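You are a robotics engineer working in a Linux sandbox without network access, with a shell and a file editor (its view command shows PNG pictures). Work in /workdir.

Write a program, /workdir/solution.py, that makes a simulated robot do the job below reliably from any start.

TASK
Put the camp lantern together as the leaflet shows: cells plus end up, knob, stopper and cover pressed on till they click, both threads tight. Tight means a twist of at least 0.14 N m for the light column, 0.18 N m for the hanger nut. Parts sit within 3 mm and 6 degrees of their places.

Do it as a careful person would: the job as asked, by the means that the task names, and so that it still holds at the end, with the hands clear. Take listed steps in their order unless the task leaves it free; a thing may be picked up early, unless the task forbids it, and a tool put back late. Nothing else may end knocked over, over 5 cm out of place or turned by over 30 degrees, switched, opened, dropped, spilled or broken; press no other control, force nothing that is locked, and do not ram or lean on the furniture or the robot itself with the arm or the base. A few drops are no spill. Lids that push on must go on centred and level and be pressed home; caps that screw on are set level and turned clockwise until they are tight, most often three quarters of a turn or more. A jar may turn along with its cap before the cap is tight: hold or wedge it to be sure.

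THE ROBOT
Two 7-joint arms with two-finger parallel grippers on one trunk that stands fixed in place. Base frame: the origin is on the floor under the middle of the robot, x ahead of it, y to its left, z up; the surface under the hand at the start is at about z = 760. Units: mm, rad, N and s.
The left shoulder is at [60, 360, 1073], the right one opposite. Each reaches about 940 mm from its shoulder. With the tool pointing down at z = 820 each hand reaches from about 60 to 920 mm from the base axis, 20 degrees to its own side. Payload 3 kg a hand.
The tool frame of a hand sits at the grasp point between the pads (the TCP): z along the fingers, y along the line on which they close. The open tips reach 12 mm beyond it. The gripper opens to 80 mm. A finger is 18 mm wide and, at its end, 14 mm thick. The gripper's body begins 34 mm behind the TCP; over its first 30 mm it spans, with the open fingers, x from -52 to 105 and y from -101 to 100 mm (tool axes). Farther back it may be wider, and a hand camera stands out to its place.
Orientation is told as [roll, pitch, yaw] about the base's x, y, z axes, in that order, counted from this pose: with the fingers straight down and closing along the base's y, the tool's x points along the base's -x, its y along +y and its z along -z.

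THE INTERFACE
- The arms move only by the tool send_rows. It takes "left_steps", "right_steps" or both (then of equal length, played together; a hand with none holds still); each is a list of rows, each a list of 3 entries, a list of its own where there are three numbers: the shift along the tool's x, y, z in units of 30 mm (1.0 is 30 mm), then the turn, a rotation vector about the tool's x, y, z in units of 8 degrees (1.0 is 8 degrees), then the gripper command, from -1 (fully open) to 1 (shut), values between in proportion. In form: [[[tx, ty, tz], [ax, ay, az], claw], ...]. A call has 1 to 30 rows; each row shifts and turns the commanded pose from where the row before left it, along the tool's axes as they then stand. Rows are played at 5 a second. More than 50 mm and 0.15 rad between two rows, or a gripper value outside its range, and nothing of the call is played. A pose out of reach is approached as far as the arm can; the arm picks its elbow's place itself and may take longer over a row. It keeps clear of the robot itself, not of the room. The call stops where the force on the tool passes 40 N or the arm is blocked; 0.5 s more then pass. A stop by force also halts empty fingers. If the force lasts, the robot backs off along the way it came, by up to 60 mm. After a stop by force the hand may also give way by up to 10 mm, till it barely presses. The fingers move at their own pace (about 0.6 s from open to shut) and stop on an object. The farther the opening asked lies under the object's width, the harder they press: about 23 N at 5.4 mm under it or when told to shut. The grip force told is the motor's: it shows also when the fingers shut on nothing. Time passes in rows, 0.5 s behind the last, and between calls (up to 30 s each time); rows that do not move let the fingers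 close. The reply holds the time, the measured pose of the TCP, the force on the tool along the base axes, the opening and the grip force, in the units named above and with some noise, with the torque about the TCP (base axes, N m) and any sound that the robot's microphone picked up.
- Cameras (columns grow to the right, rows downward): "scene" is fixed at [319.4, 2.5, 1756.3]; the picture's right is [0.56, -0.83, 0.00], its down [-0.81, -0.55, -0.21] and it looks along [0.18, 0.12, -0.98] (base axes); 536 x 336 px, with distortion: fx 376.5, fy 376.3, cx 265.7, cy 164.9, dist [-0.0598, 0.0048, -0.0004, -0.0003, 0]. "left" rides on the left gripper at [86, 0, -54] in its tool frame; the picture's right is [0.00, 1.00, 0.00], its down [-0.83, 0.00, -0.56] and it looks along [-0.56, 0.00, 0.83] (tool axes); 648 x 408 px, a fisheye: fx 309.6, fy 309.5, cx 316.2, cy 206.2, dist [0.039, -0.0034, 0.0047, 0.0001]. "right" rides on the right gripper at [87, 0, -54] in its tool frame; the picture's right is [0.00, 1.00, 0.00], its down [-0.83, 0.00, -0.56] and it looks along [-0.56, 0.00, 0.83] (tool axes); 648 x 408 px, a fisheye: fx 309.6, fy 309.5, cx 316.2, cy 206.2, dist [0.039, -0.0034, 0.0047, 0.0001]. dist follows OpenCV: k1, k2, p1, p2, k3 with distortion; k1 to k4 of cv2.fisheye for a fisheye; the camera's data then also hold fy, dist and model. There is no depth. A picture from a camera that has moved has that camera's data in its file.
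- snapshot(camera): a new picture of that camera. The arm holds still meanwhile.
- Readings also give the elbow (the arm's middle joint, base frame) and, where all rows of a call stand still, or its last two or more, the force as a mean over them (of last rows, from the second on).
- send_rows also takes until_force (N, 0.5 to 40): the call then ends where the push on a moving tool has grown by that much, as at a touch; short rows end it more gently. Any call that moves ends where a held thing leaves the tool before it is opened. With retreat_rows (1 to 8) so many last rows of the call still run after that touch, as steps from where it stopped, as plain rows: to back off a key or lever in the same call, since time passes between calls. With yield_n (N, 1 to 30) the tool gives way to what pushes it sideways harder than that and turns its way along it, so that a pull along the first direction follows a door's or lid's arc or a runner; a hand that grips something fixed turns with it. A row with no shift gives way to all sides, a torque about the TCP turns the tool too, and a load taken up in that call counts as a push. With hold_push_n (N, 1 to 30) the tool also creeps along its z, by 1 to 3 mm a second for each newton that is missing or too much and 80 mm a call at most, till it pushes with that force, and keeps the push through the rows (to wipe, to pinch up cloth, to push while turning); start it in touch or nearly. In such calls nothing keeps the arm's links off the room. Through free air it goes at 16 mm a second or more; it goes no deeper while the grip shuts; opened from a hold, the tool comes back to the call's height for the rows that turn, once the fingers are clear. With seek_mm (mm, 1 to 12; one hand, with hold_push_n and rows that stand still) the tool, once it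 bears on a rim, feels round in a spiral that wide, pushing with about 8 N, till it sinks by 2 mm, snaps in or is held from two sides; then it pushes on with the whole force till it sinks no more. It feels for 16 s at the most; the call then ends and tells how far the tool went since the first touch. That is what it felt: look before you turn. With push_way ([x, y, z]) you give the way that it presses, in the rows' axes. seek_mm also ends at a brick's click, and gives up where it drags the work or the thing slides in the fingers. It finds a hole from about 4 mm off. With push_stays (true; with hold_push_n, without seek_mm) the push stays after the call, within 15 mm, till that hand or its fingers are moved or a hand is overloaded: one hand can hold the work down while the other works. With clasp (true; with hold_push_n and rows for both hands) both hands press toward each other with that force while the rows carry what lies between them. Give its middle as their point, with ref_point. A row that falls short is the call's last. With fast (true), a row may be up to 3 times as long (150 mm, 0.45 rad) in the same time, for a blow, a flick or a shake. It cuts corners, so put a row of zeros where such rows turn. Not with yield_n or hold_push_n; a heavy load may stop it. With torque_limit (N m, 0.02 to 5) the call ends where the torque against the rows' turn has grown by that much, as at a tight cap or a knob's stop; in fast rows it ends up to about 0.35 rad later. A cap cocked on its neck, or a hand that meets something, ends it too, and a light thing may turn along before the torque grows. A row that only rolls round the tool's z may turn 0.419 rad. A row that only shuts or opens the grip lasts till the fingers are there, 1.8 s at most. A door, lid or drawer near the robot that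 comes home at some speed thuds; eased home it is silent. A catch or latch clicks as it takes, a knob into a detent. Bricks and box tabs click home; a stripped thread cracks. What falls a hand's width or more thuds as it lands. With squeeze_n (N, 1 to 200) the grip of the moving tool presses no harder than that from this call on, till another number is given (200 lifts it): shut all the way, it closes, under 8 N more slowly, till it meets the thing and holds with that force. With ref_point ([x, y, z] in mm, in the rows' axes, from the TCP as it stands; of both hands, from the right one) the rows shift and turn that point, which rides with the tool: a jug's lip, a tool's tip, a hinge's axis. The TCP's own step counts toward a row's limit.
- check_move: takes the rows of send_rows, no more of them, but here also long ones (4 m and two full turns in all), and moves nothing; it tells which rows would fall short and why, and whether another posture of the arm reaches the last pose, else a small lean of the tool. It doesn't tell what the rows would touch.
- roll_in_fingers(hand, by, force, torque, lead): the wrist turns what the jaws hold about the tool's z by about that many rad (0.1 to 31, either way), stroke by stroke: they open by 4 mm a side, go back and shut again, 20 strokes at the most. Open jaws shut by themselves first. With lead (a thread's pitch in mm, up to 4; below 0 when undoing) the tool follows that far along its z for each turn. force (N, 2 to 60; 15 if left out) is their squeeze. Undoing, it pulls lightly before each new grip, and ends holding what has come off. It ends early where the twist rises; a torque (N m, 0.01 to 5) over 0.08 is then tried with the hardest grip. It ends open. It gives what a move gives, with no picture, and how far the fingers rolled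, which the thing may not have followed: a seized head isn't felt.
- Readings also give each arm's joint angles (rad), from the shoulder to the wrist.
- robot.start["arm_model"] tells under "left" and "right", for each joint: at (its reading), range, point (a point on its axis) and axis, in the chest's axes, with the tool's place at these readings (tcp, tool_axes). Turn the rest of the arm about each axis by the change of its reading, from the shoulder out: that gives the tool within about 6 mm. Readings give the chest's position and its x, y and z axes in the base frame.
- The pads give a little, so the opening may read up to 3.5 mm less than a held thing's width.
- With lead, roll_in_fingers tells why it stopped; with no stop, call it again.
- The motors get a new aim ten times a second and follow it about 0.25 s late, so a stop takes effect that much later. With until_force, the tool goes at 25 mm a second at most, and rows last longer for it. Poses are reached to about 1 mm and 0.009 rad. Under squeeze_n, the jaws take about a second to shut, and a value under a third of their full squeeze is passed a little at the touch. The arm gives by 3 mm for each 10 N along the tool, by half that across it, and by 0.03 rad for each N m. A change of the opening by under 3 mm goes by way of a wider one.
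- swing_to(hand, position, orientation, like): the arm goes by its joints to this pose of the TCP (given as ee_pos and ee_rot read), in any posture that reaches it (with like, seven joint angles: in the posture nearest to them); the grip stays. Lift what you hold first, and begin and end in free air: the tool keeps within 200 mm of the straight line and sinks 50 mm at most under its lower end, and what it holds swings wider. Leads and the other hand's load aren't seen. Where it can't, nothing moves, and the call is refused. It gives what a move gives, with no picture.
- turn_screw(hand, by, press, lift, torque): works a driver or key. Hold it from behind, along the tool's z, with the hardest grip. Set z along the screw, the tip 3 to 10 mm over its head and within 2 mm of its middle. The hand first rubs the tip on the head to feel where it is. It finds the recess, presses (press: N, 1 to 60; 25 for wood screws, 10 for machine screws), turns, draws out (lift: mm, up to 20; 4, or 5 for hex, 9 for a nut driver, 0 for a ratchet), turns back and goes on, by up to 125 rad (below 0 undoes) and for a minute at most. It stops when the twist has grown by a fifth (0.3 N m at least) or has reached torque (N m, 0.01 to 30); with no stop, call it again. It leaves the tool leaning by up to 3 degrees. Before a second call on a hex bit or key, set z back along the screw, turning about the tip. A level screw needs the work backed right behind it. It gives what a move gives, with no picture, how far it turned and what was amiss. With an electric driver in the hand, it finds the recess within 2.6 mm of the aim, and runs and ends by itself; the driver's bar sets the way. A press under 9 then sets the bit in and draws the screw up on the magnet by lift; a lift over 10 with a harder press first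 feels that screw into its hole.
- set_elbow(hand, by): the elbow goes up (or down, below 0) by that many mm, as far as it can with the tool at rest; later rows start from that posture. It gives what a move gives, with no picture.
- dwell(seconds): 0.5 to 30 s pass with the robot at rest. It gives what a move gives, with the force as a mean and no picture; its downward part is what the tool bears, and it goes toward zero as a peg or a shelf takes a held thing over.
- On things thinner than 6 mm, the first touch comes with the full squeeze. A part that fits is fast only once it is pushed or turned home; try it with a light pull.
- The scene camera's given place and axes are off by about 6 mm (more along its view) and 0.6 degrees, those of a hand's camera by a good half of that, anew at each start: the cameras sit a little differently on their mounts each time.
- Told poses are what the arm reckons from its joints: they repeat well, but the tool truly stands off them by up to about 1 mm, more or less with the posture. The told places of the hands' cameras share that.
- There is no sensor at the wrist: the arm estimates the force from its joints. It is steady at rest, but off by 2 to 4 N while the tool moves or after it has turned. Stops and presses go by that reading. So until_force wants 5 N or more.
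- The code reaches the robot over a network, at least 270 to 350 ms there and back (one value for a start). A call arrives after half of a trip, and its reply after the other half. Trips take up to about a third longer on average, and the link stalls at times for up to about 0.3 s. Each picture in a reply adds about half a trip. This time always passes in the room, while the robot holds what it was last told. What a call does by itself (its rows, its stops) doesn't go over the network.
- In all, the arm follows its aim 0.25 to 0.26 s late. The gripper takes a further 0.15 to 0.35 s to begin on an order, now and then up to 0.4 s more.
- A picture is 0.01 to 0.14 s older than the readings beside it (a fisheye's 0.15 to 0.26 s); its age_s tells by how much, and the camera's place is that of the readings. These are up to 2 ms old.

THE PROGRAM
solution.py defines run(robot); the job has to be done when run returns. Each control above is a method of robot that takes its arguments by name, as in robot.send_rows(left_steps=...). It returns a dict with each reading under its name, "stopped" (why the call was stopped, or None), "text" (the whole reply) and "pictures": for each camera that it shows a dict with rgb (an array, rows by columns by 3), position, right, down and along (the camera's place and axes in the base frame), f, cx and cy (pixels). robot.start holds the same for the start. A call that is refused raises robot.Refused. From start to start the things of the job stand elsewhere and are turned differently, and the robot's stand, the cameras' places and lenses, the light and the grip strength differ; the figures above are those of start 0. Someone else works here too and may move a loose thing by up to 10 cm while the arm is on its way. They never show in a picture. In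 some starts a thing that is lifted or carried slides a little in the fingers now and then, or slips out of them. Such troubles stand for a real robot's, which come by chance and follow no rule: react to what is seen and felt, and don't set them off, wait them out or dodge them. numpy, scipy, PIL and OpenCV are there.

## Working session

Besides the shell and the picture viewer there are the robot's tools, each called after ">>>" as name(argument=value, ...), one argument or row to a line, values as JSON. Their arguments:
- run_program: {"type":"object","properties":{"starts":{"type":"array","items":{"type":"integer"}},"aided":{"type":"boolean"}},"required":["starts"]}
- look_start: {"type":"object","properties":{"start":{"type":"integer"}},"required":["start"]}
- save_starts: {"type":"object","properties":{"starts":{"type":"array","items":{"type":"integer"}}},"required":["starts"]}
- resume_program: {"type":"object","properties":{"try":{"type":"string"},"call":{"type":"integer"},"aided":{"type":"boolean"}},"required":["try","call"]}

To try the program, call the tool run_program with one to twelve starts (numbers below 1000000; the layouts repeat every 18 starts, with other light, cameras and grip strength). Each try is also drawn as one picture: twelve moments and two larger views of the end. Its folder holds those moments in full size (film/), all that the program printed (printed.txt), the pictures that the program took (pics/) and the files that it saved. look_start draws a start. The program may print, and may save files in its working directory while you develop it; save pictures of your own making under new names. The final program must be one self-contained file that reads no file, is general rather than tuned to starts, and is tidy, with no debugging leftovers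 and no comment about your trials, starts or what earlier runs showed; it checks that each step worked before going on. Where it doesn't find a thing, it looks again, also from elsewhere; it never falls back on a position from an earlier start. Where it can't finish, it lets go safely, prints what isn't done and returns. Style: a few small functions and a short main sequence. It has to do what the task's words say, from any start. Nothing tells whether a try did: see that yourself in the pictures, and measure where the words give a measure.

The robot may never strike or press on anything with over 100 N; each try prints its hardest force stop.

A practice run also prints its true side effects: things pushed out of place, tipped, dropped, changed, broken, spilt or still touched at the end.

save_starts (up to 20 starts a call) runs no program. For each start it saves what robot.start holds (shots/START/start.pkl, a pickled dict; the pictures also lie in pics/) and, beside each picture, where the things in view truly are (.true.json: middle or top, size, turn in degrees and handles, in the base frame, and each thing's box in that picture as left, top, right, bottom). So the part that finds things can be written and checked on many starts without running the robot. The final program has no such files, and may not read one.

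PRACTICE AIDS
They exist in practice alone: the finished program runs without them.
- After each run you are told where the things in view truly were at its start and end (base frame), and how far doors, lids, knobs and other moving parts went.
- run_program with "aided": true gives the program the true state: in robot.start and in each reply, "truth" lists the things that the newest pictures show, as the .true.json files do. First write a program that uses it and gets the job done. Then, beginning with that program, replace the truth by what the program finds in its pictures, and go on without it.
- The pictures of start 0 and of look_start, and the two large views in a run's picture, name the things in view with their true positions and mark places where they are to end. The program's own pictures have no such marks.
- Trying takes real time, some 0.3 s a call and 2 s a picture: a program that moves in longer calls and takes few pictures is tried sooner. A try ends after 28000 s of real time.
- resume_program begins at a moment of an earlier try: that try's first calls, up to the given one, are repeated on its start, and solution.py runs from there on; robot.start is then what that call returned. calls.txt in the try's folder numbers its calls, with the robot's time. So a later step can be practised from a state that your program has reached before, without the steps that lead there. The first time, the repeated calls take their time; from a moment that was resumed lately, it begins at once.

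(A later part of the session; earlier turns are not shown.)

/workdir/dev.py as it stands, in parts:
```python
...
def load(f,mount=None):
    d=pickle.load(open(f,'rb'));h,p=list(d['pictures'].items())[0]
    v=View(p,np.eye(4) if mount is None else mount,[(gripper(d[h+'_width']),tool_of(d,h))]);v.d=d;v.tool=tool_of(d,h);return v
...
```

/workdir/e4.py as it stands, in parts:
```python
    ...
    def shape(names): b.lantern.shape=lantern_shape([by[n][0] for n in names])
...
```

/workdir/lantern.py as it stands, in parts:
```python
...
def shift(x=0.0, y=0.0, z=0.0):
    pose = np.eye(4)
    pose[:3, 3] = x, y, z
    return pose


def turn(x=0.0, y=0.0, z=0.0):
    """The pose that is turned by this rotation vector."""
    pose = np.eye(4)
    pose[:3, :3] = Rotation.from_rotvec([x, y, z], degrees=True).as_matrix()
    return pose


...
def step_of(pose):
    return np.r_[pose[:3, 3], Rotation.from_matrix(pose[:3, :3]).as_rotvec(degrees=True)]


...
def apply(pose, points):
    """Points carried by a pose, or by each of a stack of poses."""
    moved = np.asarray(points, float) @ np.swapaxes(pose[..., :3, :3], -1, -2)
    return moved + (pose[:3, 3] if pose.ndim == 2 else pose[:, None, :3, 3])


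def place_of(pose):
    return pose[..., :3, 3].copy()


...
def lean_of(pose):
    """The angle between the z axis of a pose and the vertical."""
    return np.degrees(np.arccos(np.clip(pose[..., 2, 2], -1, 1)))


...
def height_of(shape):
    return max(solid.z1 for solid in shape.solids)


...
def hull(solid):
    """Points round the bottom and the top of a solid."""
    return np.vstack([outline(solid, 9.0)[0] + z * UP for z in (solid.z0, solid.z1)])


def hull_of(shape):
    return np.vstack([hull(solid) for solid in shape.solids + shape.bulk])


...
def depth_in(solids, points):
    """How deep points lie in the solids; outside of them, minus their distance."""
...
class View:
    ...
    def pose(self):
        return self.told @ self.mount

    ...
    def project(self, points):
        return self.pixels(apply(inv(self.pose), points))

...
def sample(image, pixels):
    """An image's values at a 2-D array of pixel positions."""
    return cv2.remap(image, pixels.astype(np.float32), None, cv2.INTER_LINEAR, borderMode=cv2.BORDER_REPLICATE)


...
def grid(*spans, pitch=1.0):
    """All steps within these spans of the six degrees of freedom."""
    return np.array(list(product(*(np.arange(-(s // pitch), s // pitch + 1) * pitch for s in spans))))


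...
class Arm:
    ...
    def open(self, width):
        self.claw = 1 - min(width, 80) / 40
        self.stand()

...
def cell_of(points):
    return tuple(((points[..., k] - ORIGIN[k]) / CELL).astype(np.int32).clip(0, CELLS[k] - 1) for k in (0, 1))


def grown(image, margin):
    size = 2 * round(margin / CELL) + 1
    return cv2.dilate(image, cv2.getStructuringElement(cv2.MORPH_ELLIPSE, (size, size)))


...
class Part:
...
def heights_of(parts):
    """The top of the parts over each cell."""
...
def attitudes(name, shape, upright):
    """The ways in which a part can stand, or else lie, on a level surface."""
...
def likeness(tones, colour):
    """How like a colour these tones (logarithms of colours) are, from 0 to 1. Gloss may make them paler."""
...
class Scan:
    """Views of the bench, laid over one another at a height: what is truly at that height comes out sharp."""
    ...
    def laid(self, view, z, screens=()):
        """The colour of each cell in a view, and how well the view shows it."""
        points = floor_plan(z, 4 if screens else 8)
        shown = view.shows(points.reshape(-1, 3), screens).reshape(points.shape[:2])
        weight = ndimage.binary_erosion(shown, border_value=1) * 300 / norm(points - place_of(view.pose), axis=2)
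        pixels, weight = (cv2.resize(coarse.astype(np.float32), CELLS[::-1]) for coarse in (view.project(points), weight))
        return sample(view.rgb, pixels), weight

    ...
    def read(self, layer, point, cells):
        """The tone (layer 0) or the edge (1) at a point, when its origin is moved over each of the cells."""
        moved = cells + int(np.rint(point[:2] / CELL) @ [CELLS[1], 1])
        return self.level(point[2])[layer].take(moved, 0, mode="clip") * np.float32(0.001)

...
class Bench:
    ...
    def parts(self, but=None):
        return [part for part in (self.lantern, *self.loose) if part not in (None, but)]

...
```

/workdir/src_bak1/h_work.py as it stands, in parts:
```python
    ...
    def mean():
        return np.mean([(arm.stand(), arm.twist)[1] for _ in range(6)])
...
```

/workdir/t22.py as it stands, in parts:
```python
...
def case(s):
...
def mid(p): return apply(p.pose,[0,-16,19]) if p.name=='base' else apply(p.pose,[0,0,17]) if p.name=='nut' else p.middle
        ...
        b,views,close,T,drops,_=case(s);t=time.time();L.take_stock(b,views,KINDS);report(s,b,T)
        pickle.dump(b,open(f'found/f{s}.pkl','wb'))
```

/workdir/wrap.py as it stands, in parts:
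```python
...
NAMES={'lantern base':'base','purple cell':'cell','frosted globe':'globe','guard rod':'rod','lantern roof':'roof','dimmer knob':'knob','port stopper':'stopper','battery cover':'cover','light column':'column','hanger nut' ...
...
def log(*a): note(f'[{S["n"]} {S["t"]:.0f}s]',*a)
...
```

View /workdir/v/a.png

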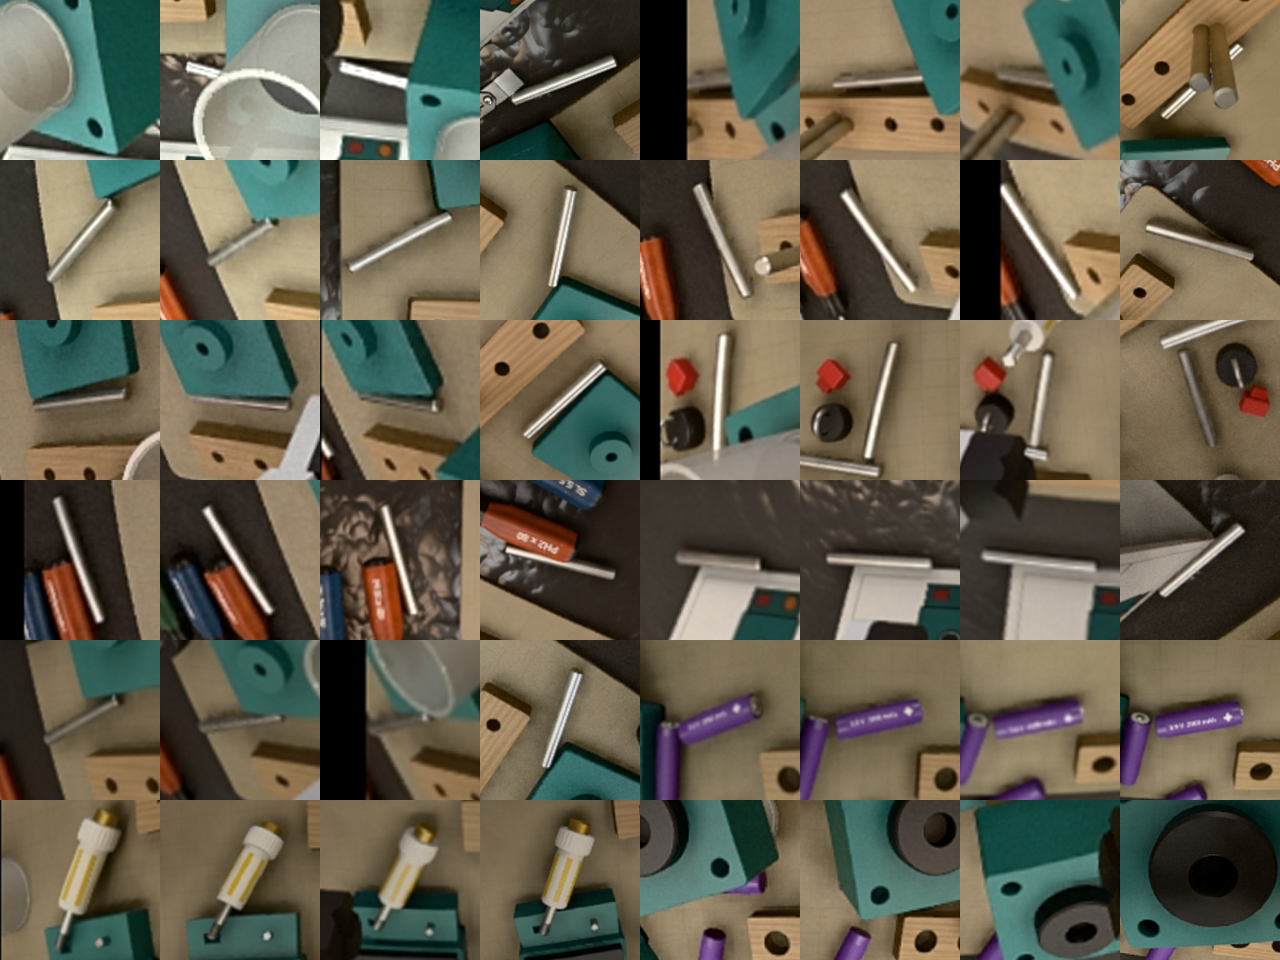

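View /workdir/v/b.png

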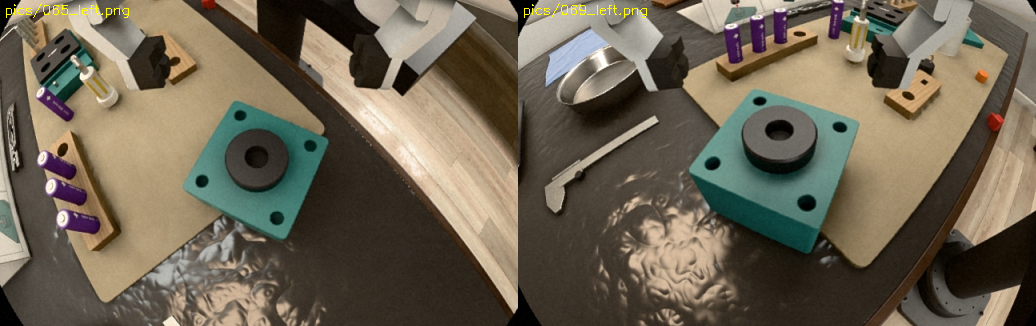

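```bash
cd /workdir; cat > t24.py <<'E'
from t22 import *
def rays(v):
    h,w=v.rgb.shape[:2];px=np.dstack(np.meshgrid(np.arange(w),np.arange(h)))*1.;d=(px-v.centre)/v.focal;r=norm(d,axis=2)+1e-9;a=r.copy()
    for _ in range(4): a=r/np.polyval(v.lens,a*a)
    return np.dstack([d/r[...,None]*np.sin(a)[...,None],np.cos(a)])@v.pose[:3,:3].T
def warp(v,old):
    R=rays(v);e=place_of(v.pose);t=(MAT+8-e[2])/np.minimum(R[...,2],-.1);return sample(old.rgb,old.project(e+R*t[...,None]))
if __name__=='__main__':
    out=[]
    for s,ks in ((70,(5,6)),(68,(4,7)),(67,(4,5))):
        b,views,close,T,drops,fp=case(s);print(s,[round(min(norm(place_of(o.pose)-place_of(v.pose)) for o in b.first_views),1) for v in views])
        for k in ks:
            v=views[k];o=min(b.first_views,key=lambda o:norm(place_of(o.pose)-place_of(v.pose)))
            a,c=(np.log(cv2.GaussianBlur(x,None,.8)+10) for x in (v.rgb,warp(v,o)));d=a-c;d-=np.median(d,(0,1))
            out.append(np.hstack([v.rgb,(128+d*300)]).clip(0,255).astype(np.uint8)[...,::-1])
    cv2.imwrite('v/a.png',cv2.resize(np.hstack([np.vstack(out[:3]),np.vstack(out[3:])]),None,fx=.7,fy=.7,interpolation=cv2.INTER_AREA))
E
python3 t24.py
```

```text
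70 [np.float64(2.5), np.float64(2.2), np.float64(2.5), np.float64(1.8), np.float64(1.0), np.float64(1.2), np.float64(2.4), np.float64(1.3)]
68 [np.float64(0.6), np.float64(2.4), np.float64(0.5), np.float64(0.6), np.float64(1.9), np.float64(0.5), np.float64(1.7), np.float64(2.1)]
67 [np.float64(0.7), np.float64(2.2), np.float64(2.1), np.float64(1.6), np.float64(2.3), np.float64(1.4), np.float64(1.2), np.float64(1.7)]
```

View /workdir/v/a.png

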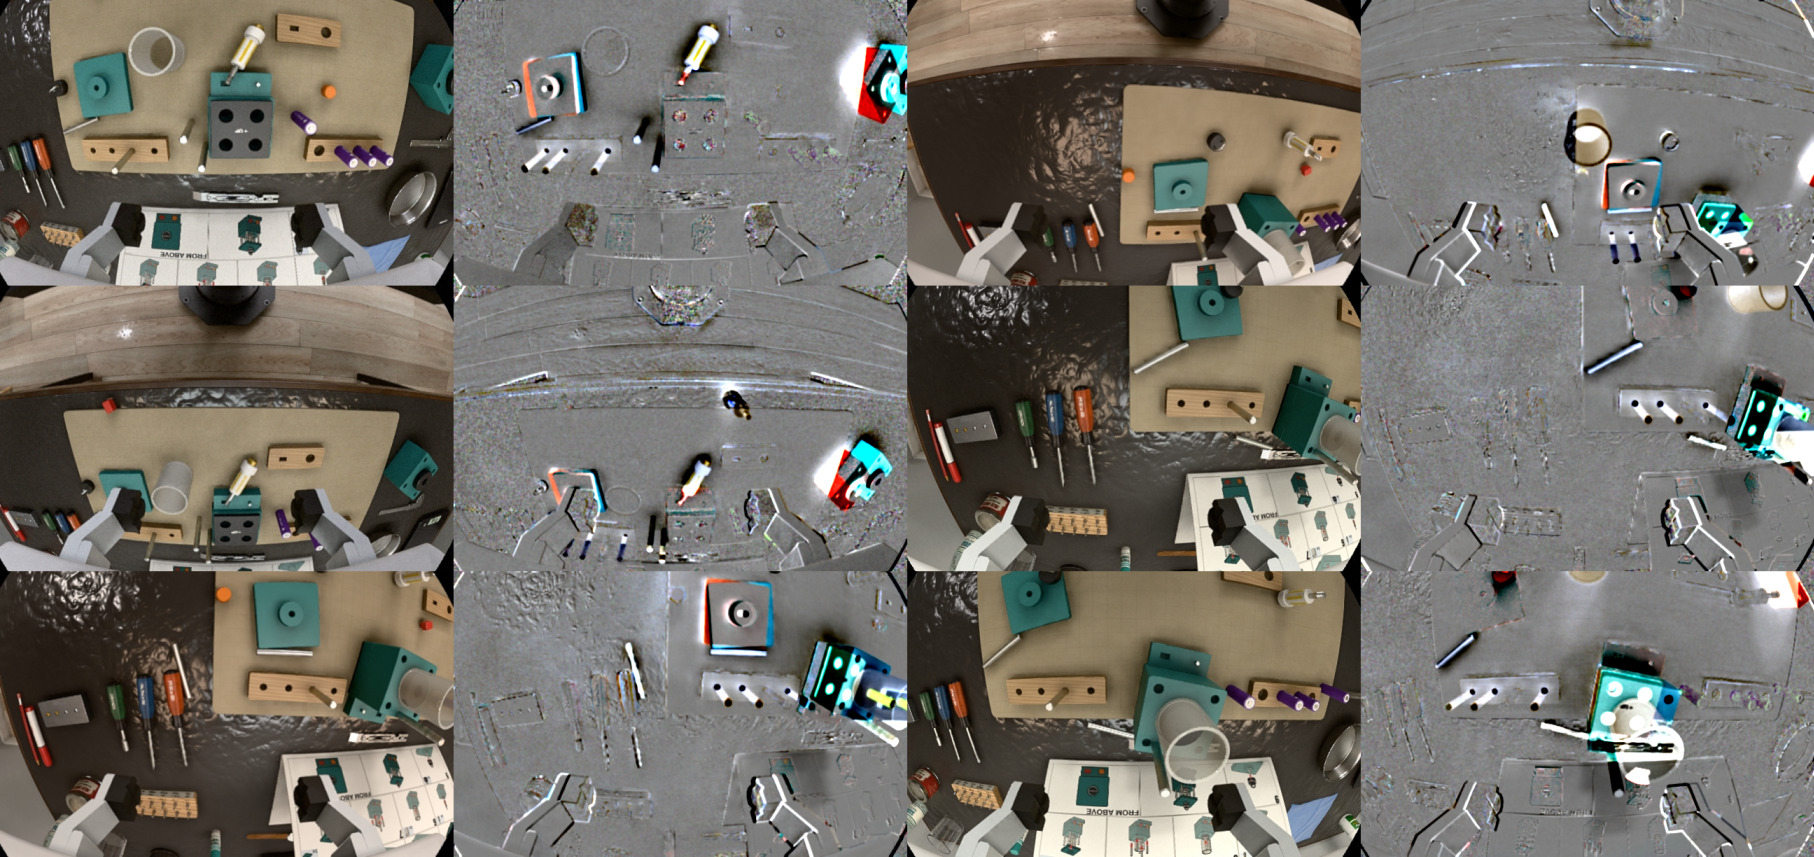

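```bash
cd /workdir; cp -r src src_bak4; cat > t25.py <<'E'
from t22 import *
from scipy.optimize import minimize
def shadow(view, parts):
    mask=np.zeros(CELLS,np.uint8);eye=place_of(view.pose)
    for part in parts:
        for solid in part.shape.solids+part.shape.bulk:
            c=apply(part.pose,hull(solid));c=eye+(c-eye)*(eye[2]-MAT)/np.maximum(eye[2]-c[:,2:],20)
            cv2.fillConvexPoly(mask,cv2.convexHull(np.rint((c[:,1::-1]-ORIGIN[::-1])/CELL-.5).astype(np.int32)),1)
    return grown(mask,1.5)>0
def tones_of(scan,view):
    colours,weight=scan.laid(view,MAT);return np.log(cv2.GaussianBlur(colours,None,.6)+12),weight>0.1
def cue(scan,view,name,known,first_parts):
    now,shown=tones_of(scan,view);shown&=~shadow(view,known)
    if name=='cell':
        red,green,blue=np.moveaxis(now-scan.beige[view]+np.log(BEIGE),2,0)
        return shown*np.clip((np.minimum(red,blue)-green-0.1)/0.12,-1,1)
    old=min(scan.first_views,key=lambda o:norm(place_of(o.pose-view.pose)))
    if norm(place_of(old.pose-view.pose))>8: return 0*shown
    then,was=tones_of(scan,old);k=np.ones((3,3))
    d=now-np.clip(now,cv2.erode(then,k),cv2.dilate(then,k));raw=now-then
    light=d.mean(2);chroma=norm(raw-raw.mean(2,keepdims=True),axis=2)*np.clip(now.mean(2)-3.6,0,1)
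    ch=np.minimum(chroma,3*norm(d,axis=2))
    s=np.hypot(light*np.where(light>0,1,.6),2*ch)
    return (shown&was&~shadow(old,first_parts))*np.clip((s-0.11)/0.07,-1,1)
P=3.
def volume(scan,name,known,first_parts):
    vol=np.zeros((66,CELLS[0]//2,CELLS[1]//2),np.float32);cs=[]
    for view in scan.views:
        c=cue(scan,view,name,known,first_parts).astype(np.float32);cs.append(c);eye=place_of(view.pose)
        c=cv2.resize(c,vol.shape[:0:-1],interpolation=cv2.INTER_AREA);y,x=(eye[1::-1]-ORIGIN[::-1])/P-.5
        for k in range(len(vol)):
            s=(eye[2]-TABLE-P*k)/(eye[2]-MAT)
            vol[k]+=cv2.warpAffine(c,np.array([[s,0,y*(1-s)],[0,s,x*(1-s)]]),c.shape[::-1])
    return np.tanh(vol/2),cs
def probes(shape):
    top=height_of(shape);pitch=max(4,(shape.solids[0].a**2*top/15)**(1/3));r=max(s.a for s in shape.solids)+5+pitch
    pts=grid(r,r,top/2+5+pitch,pitch=pitch)+top/2*UP;d=depth_in(shape.solids,pts)
    ins=pts[d>1];out=pts[(d<-4)&(d>-4-pitch)];return ins,out[::len(out)//100+1]
def hunt(vol,name,shape,heights,floor):
    ins,out=probes(shape);pts=np.vstack([ins,out]);hl=hull_of(shape._replace(bulk=()));half=height_of(shape)/2*UP
    def score(poses,order=1):
        q=(apply(poses,pts)-[*ORIGIN+P/2,TABLE])/P
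        v=ndimage.map_coordinates(vol,np.moveaxis(q[...,[2,0,1]],-1,0),order=order,mode='nearest')
        h=apply(poses,hl[::3]);c=cell_of(h)
        return v[...,:len(ins)].mean(-1)-.7*v[...,len(ins):].clip(0).mean(-1)-.03*(floor[c]-h[...,2]).max(-1).clip(0)-.006*(h[...,2]-heights[c]).min(-1).clip(0)
    sm=ndimage.uniform_filter(vol.clip(0),3+2*(shape.solids[0].a>8));peaks=np.argwhere((sm>.25)&(sm==ndimage.maximum_filter(sm,9)))
    peaks=peaks[np.argsort(-sm[tuple(peaks.T)])]
    tips=np.tile(np.eye(4),(600,1,1));tips[1:,:3,:3]=Rotation.random(599,random_state=0).as_matrix()
    tips=np.vstack([tips,[turn(*step_of(a)[3:]) for u in (True,False) for a in attitudes(name,shape,u)]])
    res=[]
    for pk in peaks:
        seed=np.r_[ORIGIN+P/2+P*pk[1:],TABLE+P*pk[0]]
        if any(depth_in(shape.solids,apply(inv(p),seed))>-8 for _,p in res): continue
        poses=np.vstack([shift(*seed)@tips@shift(*-a) for a in ins[::len(ins)//12+1]])
        p=poses[score(poses,0).argmax()]
        f=lambda s:shift(*s[:3])@p@shift(*half)@turn(*s[3:]*2)@shift(*-half)
        r=minimize(lambda s:-score(f(s)),np.zeros(6),method='Nelder-Mead',options=dict(initial_simplex=4*np.eye(7,6,-1),xatol=.2,fatol=.002))
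        res.append((-r.fun,f(r.x)))
        if len(res)>7: break
    return sorted(res,key=lambda e:-e[0])
if __name__=='__main__':
  for s in map(int,sys.argv[1:]):
    b,views,close,T,drops,fp=case(s);f=pickle.load(open(f'found/f{s}.pkl','rb'));scan=Scan(views,b.first_views)
    good=[p for p in f.parts() if p.rated>.25 and min([norm(mid(p)-t['centre']) for t in T if NAMES[t['name']]==p.name]+[99])<7]
    want=[t for t in T if t['centre'][2]>700 and not any(x.name==NAMES[t['name']] for x in L.LEAFLET[:b.done]) and (t['tilt']>13 or not any(p.name==NAMES[t['name']] and norm(mid(p)-t['centre'])<7 for p in good))]
    floor=np.where(scan.mat,MAT,TABLE)
    for n in sorted({NAMES[t['name']] for t in want}):
        t0=time.time();known=[p for p in good if p.name!=n or lean_of(p.pose)<13]
        vol,cs=volume(scan,n,known,fp);r=hunt(vol,n,SHAPES[n],np.maximum(floor,heights_of(known)),floor);o=[];hit=set()
        for q,p in r:
            m=mid(Part(n,SHAPES[n],p));t=min(want,key=lambda t:norm(m-t['centre']));e=norm(m-t['centre'])
            if e<14 and NAMES[t['name']]==n: hit.add(id(t));o.append(f'*{q:.2f} e{e:.0f} l{lean_of(p):.0f}/{t["tilt"]}')
            elif q>.1: o.append(f'{q:.2f}'+(NAMES[t['name']][:3] if e<40 else str(np.int_(m).tolist()).replace(' ','')))
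        print(s,n,' '.join(o),'MISS'*sum(NAMES[t['name']]==n and id(t) not in hit for t in want),'%.0fs'%(time.time()-t0),flush=True)
        if n=='rod': cv2.imwrite(f'v/cue{s}.png',np.vstack([np.hstack([(c[130:420,130:520]*127+128).astype(np.uint8) for c in cs[k:k+4]]) for k in (0,4)]))
E
export OMP_NUM_THREADS=1 OPENBLAS_NUM_THREADS=1; (python3 t25.py 67 68 69 70 71 72 > o1.txt 2>&1 & python3 t25.py 73 75 76 80 81 > o2.txt 2>&1; wait); cat o1.txt o2.txt
```

```text
67 nut 0.59rod 0.56[356,327,773] 0.53[642,-179,786] 0.52[446,257,786] 0.52[390,256,782] 0.50[502,299,779] 0.46[350,288,773] 0.46rod MISS 2s
67 rod *0.80 e7 l90/90 *0.78 e8 l87/90 0.59[632,-183,782] 0.56[348,324,767] 0.52[467,265,774] *0.52 e5 l15/0 0.48[374,273,769] 0.15[434,-37,770]  1s
68 rod *0.83 e10 l89/90 *0.79 e3 l91/90 0.67[551,291,773] 0.62[559,1,771] 0.62[478,274,770] 0.59[426,319,794] 0.55[436,329,770] 0.54[633,-190,782] MISS 1s
69 base 0.60[545,26,836] 0.48[558,-19,785] 0.48[559,-23,789] 0.46[557,-14,787] 0.45cel 0.40cel 0.39cel 0.38cel MISS 2s
69 cell *0.72 e1 l89/90 *0.67 e4 l78/90 0.50cel MISSMISS 1s
69 cover 0.76cov 0.76cov 0.76cov 0.76cov 0.71cov 0.68cov 0.64[550,24,813] 0.58[536,22,813] MISS 2s
69 nut 0.48[520,34,779] 0.48[518,-12,787] 0.47[517,29,786] 0.46[519,32,787] 0.44[526,48,783] 0.44[550,35,787] 0.43[551,29,774] 0.42[550,26,787] MISS 1s
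69 stopper 0.50[561,18,775] 0.50[561,16,775] 0.50[561,19,775] 0.49[519,51,776] 0.47[559,8,775] 0.47[559,7,774] 0.44[516,30,774] 0.43[516,27,774] MISS 1s
70 column 0.69[515,275,777] *0.65 e12 l71/79 0.61[480,393,777] 0.60[457,355,806] 0.60[589,263,787] 0.58col 0.55rod  1s
70 rod *0.68 e11 l88/90 0.68[601,282,776] 0.61col 0.60[530,267,771] 0.59col 0.58[482,393,779] 0.57col 0.26[387,64,765]  1s
71 nut 0.64rod 0.61[644,-97,793] 0.61[596,12,785] 0.59[465,284,778] 0.56[420,370,779] 0.55[529,298,786] 0.51[527,-229,781] 0.40[417,358,779] MISS 1s
71 rod 0.77[672,-36,794] *0.66 e10 l88/90 0.66rod 0.63[585,0,782] *0.63 e6 l93/90 0.59[532,-223,771] 0.59[460,306,771] 0.57[543,329,772] MISS 1s
Traceback (most recent call last):
  File "/workdir/t25.py", line 69, in <module>
    vol,cs=volume(scan,n,known,fp);r=hunt(vol,n,SHAPES[n],np.maximum(floor,heights_of(known)),floor);o=[];hit=set()
                                     ~~~~^^^^^^^^^^^^^^^^^^^^^^^^^^^^^^^^^^^^^^^^^^^^^^^^^^^^^^^^^^^
  File "/workdir/t25.py", line 54, in hunt
    poses=np.vstack([shift(*seed)@tips@shift(*-a) for a in ins[::len(ins)//12+1]])
ValueError: need at least one array to concatenate
73 cell *0.84 e2 l90/90 0.22cel MISSMISS 1s
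73 cover 0.75[556,176,820] 0.75cov 0.74cov 0.70[557,202,814] 0.69[559,219,814] 0.69[556,200,814] 0.68[556,201,813] 0.62[536,182,817] MISS 1s
73 globe 0.65[540,174,798] 0.63[540,202,797] 0.62[610,149,803] 0.61[548,176,799] 0.58[542,188,803] 0.57[550,219,793] 0.57[543,186,804] 0.41[520,347,797] MISS 1s
73 stopper 0.60[526,235,780] 0.55[526,234,777] 0.52[519,196,775] 0.49[570,211,778] 0.47[571,215,777] 0.46[567,214,777] 0.44[572,185,776] 0.44[566,217,777] MISS 2s
75 cell *0.84 e4 l100/74  1s
75 rod 0.58[540,83,776] 0.57[538,112,771] 0.48[530,101,771] 0.48[528,86,780] 0.43[506,117,771] 0.43[520,81,775] 0.43[513,114,770] 0.42[522,112,770] MISSMISSMISS 1s
Traceback (most recent call last):
  File "/workdir/t25.py", line 69, in <module>
    vol,cs=volume(scan,n,known,fp);r=hunt(vol,n,SHAPES[n],np.maximum(floor,heights_of(known)),floor);o=[];hit=set()
                                     ~~~~^^^^^^^^^^^^^^^^^^^^^^^^^^^^^^^^^^^^^^^^^^^^^^^^^^^^^^^^^^^
  File "/workdir/t25.py", line 54, in hunt
    poses=np.vstack([shift(*seed)@tips@shift(*-a) for a in ins[::len(ins)//12+1]])
ValueError: need at least one array to concatenate
```

```bash
cd /workdir; python3 -c "
import cv2,numpy as np
cv2.imwrite('v/a.png',cv2.resize(np.vstack([cv2.imread(f'v/cue{s}.png') for s in (68,70)]),None,fx=.85,fy=.85,interpolation=cv2.INTER_AREA))"
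```

```text
(no output)
```

View /workdir/v/a.png

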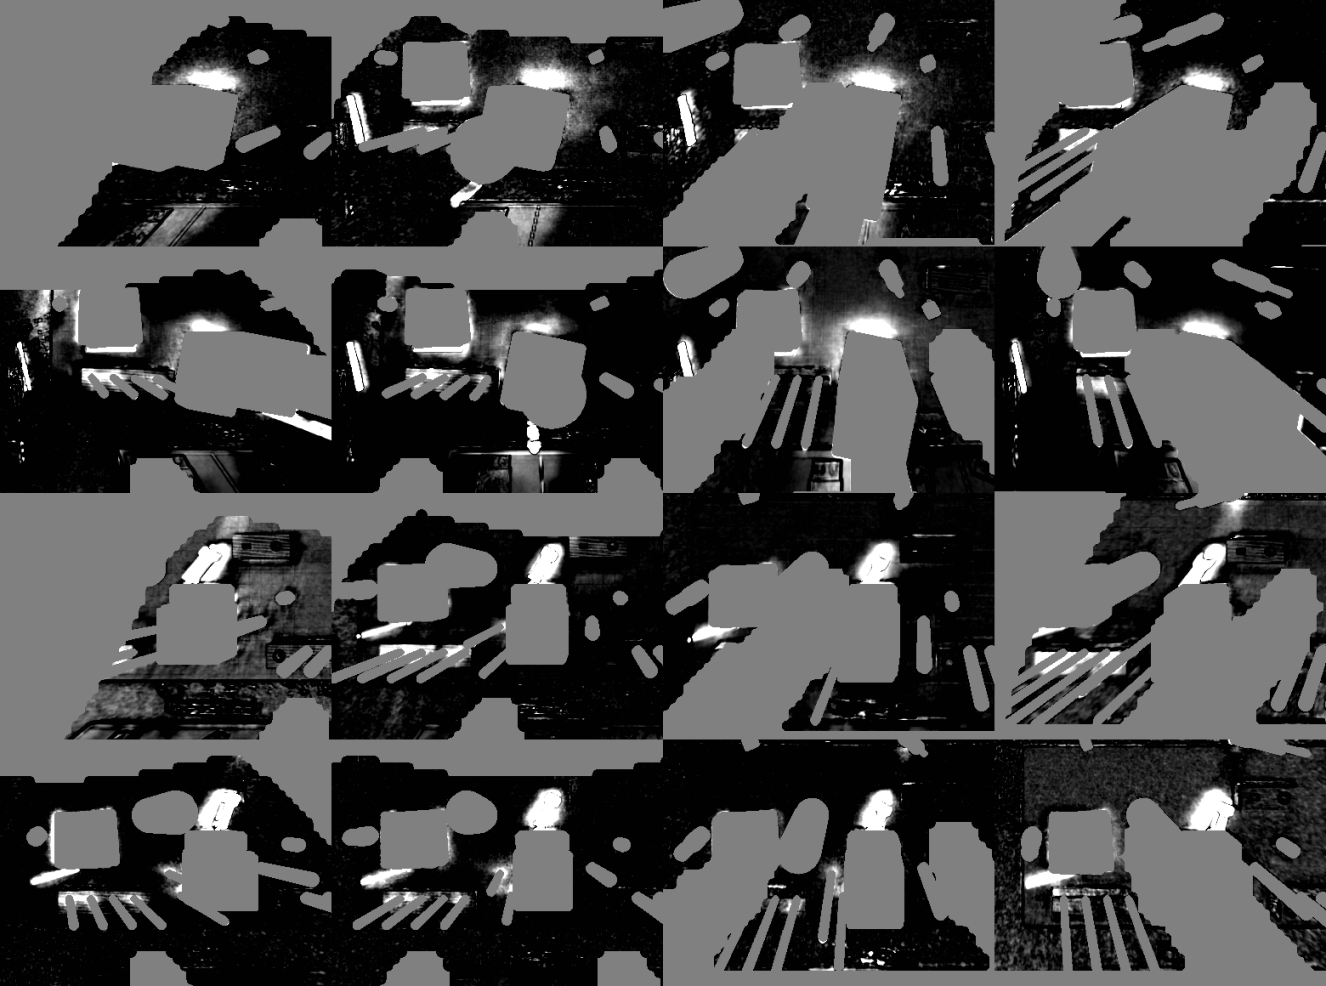

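```bash
cd /workdir; python3 - <<'E'
s=open('t25.py').read()
a=s.index('def tones_of');b=s.index('P=3.')
s=s[:a]+'''VIVID=dict(cell=PURPLE,cover=TEAL,roof=TEAL,knob=ORANGE,stopper=RED)
def slope(colours):
    t=np.sqrt(cv2.GaussianBlur(colours,None,.5)+4)
    return np.sqrt(cv2.transform(cv2.Sobel(t,-1,0,1)**2+cv2.Sobel(t,-1,1,0)**2,np.ones((1,3))))
def cue(scan,view,name,known,first_parts):
    colours,weight=scan.laid(view,MAT);shown=(weight>.1)&~shadow(view,known)
    if name in VIVID:
        t=np.log(colours+8)-scan.beige[view]+np.log(BEIGE,dtype=np.float32)
        return shown*np.clip(likeness(t.reshape(-1,3),VIVID[name]).reshape(CELLS)*6-1,-1,1)
    old=min(scan.first_views,key=lambda o:norm(place_of(o.pose-view.pose)))
    if norm(place_of(old.pose-view.pose))>8: return 0*shown
    then,was=scan.laid(old,MAT);then=grown(slope(then),1.5)
    new=cv2.morphologyEx((slope(colours)-1.2*then).clip(0),cv2.MORPH_CLOSE,np.ones((3,3)))
    return (shown&(was>.1))*np.where(new>3,np.clip(new/3-1,0,1),(new/3-1)*np.clip(2-then/6,0,1))
'''+s[b:]
s=s.replace("pts=grid(r,r,top/2+5+pitch,pitch=pitch)+top/2*UP;d=depth_in(shape.solids,pts)\n    ins=pts[d>1]","pts=grid(r,r,top/2+5+pitch,pitch=pitch)+top/2*UP;d=depth_in(shape.solids,pts)\n    ins=pts[d>.5]")
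s=s.replace("pitch=max(4,(shape.solids[0].a**2*top/15)**(1/3))","pitch=max(4,(max(s.a for s in shape.solids)**2*top/20)**(1/3))")
s=s.replace(">-8 for _,p in res",">-15 for _,p in res").replace("    for pk in peaks:","    for pk in peaks[:200]:")
s=s.replace("for n in sorted({NAMES[t['name']] for t in want}):","for n in sorted({NAMES[t['name']] for t in want}-{'base','globe'}):")
s=s.replace("or lean_of(p.pose)<13]","or lean_of(p.pose)<13 and min(norm(mid(p)-t['centre']) for t in want)>8]")
s=s.replace("floor=np.where(scan.mat","good+=[p for p in [b.lantern] if not any(g.name=='base' for g in good)];floor=np.where(scan.mat")
s=s.replace("]]).replace","]]).replace").replace("o.append(f'{q:.2f}'+(NAMES[t['name']][:3] if e<40","o.append(f'{q:.2f}'+(NAMES[t['name']][:3] if e<60")
open('t25.py','w').write(s)
E
export OMP_NUM_THREADS=1 OPENBLAS_NUM_THREADS=1; (python3 t25.py 67 68 69 70 71 72 > o1.txt 2>&1 & python3 t25.py 73 75 76 80 81 > o2.txt 2>&1; wait); cat o1.txt o2.txt | cut -c1-170
```

```text
67 nut 0.63rod 0.53rod 0.48rod MISS 1s
67 rod *0.83 e9 l89/90 0.68[367,290,798] *0.65 e5 l91/90 0.16rod 0.12[636,-77,807] MISS 1s
68 rod *0.85 e6 l88/90 *0.83 e8 l98/90 0.64[524,367,762] 0.55[552,365,764] 0.17[632,-90,797] MISS 1s
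69 cell *0.77 e3 l92/90 *0.76 e1 l89/90 *0.67 e13 l73/90 MISS 1s
69 cover *0.52 e8 l153/30 *0.51 e9 l154/30  1s
69 nut 0.71cel 0.69cel 0.66cel 0.46cel 0.21cov 0.17cel 0.15[596,113,844] MISS 1s
69 stopper 0.75[629,-202,780] 0.68[639,-341,777] 0.67[631,-175,779] 0.62[631,278,779] 0.60[632,-135,785] 0.55[468,186,779] 0.53[469,113,776] 0.51[629,-101,784] MISS 1s
70 column *0.67 e12 l93/79 0.32rod 0.12[511,322,776]  1s
70 rod *0.71 e12 l98/90 0.68[574,321,766] 0.58[552,321,766] 0.57col 0.54col  1s
71 nut 0.67rod 0.52rod 0.27roo 0.13rod 0.12[554,-48,776] MISS 1s
71 rod 0.75roo 0.68rod *0.65 e7 l83/90 *0.61 e7 l1/0 0.39rod 0.28roo 0.17rod 0.12rod  1s
Traceback (most recent call last):
  File "/workdir/t25.py", line 68, in <module>
    vol,cs=volume(scan,n,known,fp);r=hunt(vol,n,SHAPES[n],np.maximum(floor,heights_of(known)),floor);o=[];hit=set()
                                     ~~~~^^^^^^^^^^^^^^^^^^^^^^^^^^^^^^^^^^^^^^^^^^^^^^^^^^^^^^^^^^^
  File "/workdir/t25.py", line 53, in hunt
    poses=np.vstack([shift(*seed)@tips@shift(*-a) for a in ins[::len(ins)//12+1]])
ValueError: need at least one array to concatenate
73 cell *0.86 e5 l90/90 0.34cel MISSMISS 1s
73 cover 0.71glo 0.71cov *0.61 e10 l136/0 0.14[860,-28,828] 0.13[875,-29,813] 0.10[878,-27,812]  1s
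73 stopper *0.76 e6 l64/90 0.75[517,166,781] 0.68[521,236,777] 0.65[688,-87,781] 0.64[691,-129,780] 0.57[516,191,778] 0.49[512,177,789] 0.48[503,219,802]  1s
75 cell *0.86 e8 l120/74  1s
75 rod *0.86 e8 l86/90 *0.79 e11 l98/90 *0.78 e6 l91/90 0.76roo 0.71roo 0.71roo 0.66roo 0.11rod  1s
Traceback (most recent call last):
  File "/workdir/t25.py", line 68, in <module>
    vol,cs=volume(scan,n,known,fp);r=hunt(vol,n,SHAPES[n],np.maximum(floor,heights_of(known)),floor);o=[];hit=set()
                                     ~~~~^^^^^^^^^^^^^^^^^^^^^^^^^^^^^^^^^^^^^^^^^^^^^^^^^^^^^^^^^^^
  File "/workdir/t25.py", line 53, in hunt
    poses=np.vstack([shift(*seed)@tips@shift(*-a) for a in ins[::len(ins)//12+1]])
ValueError: need at least one array to concatenate
```

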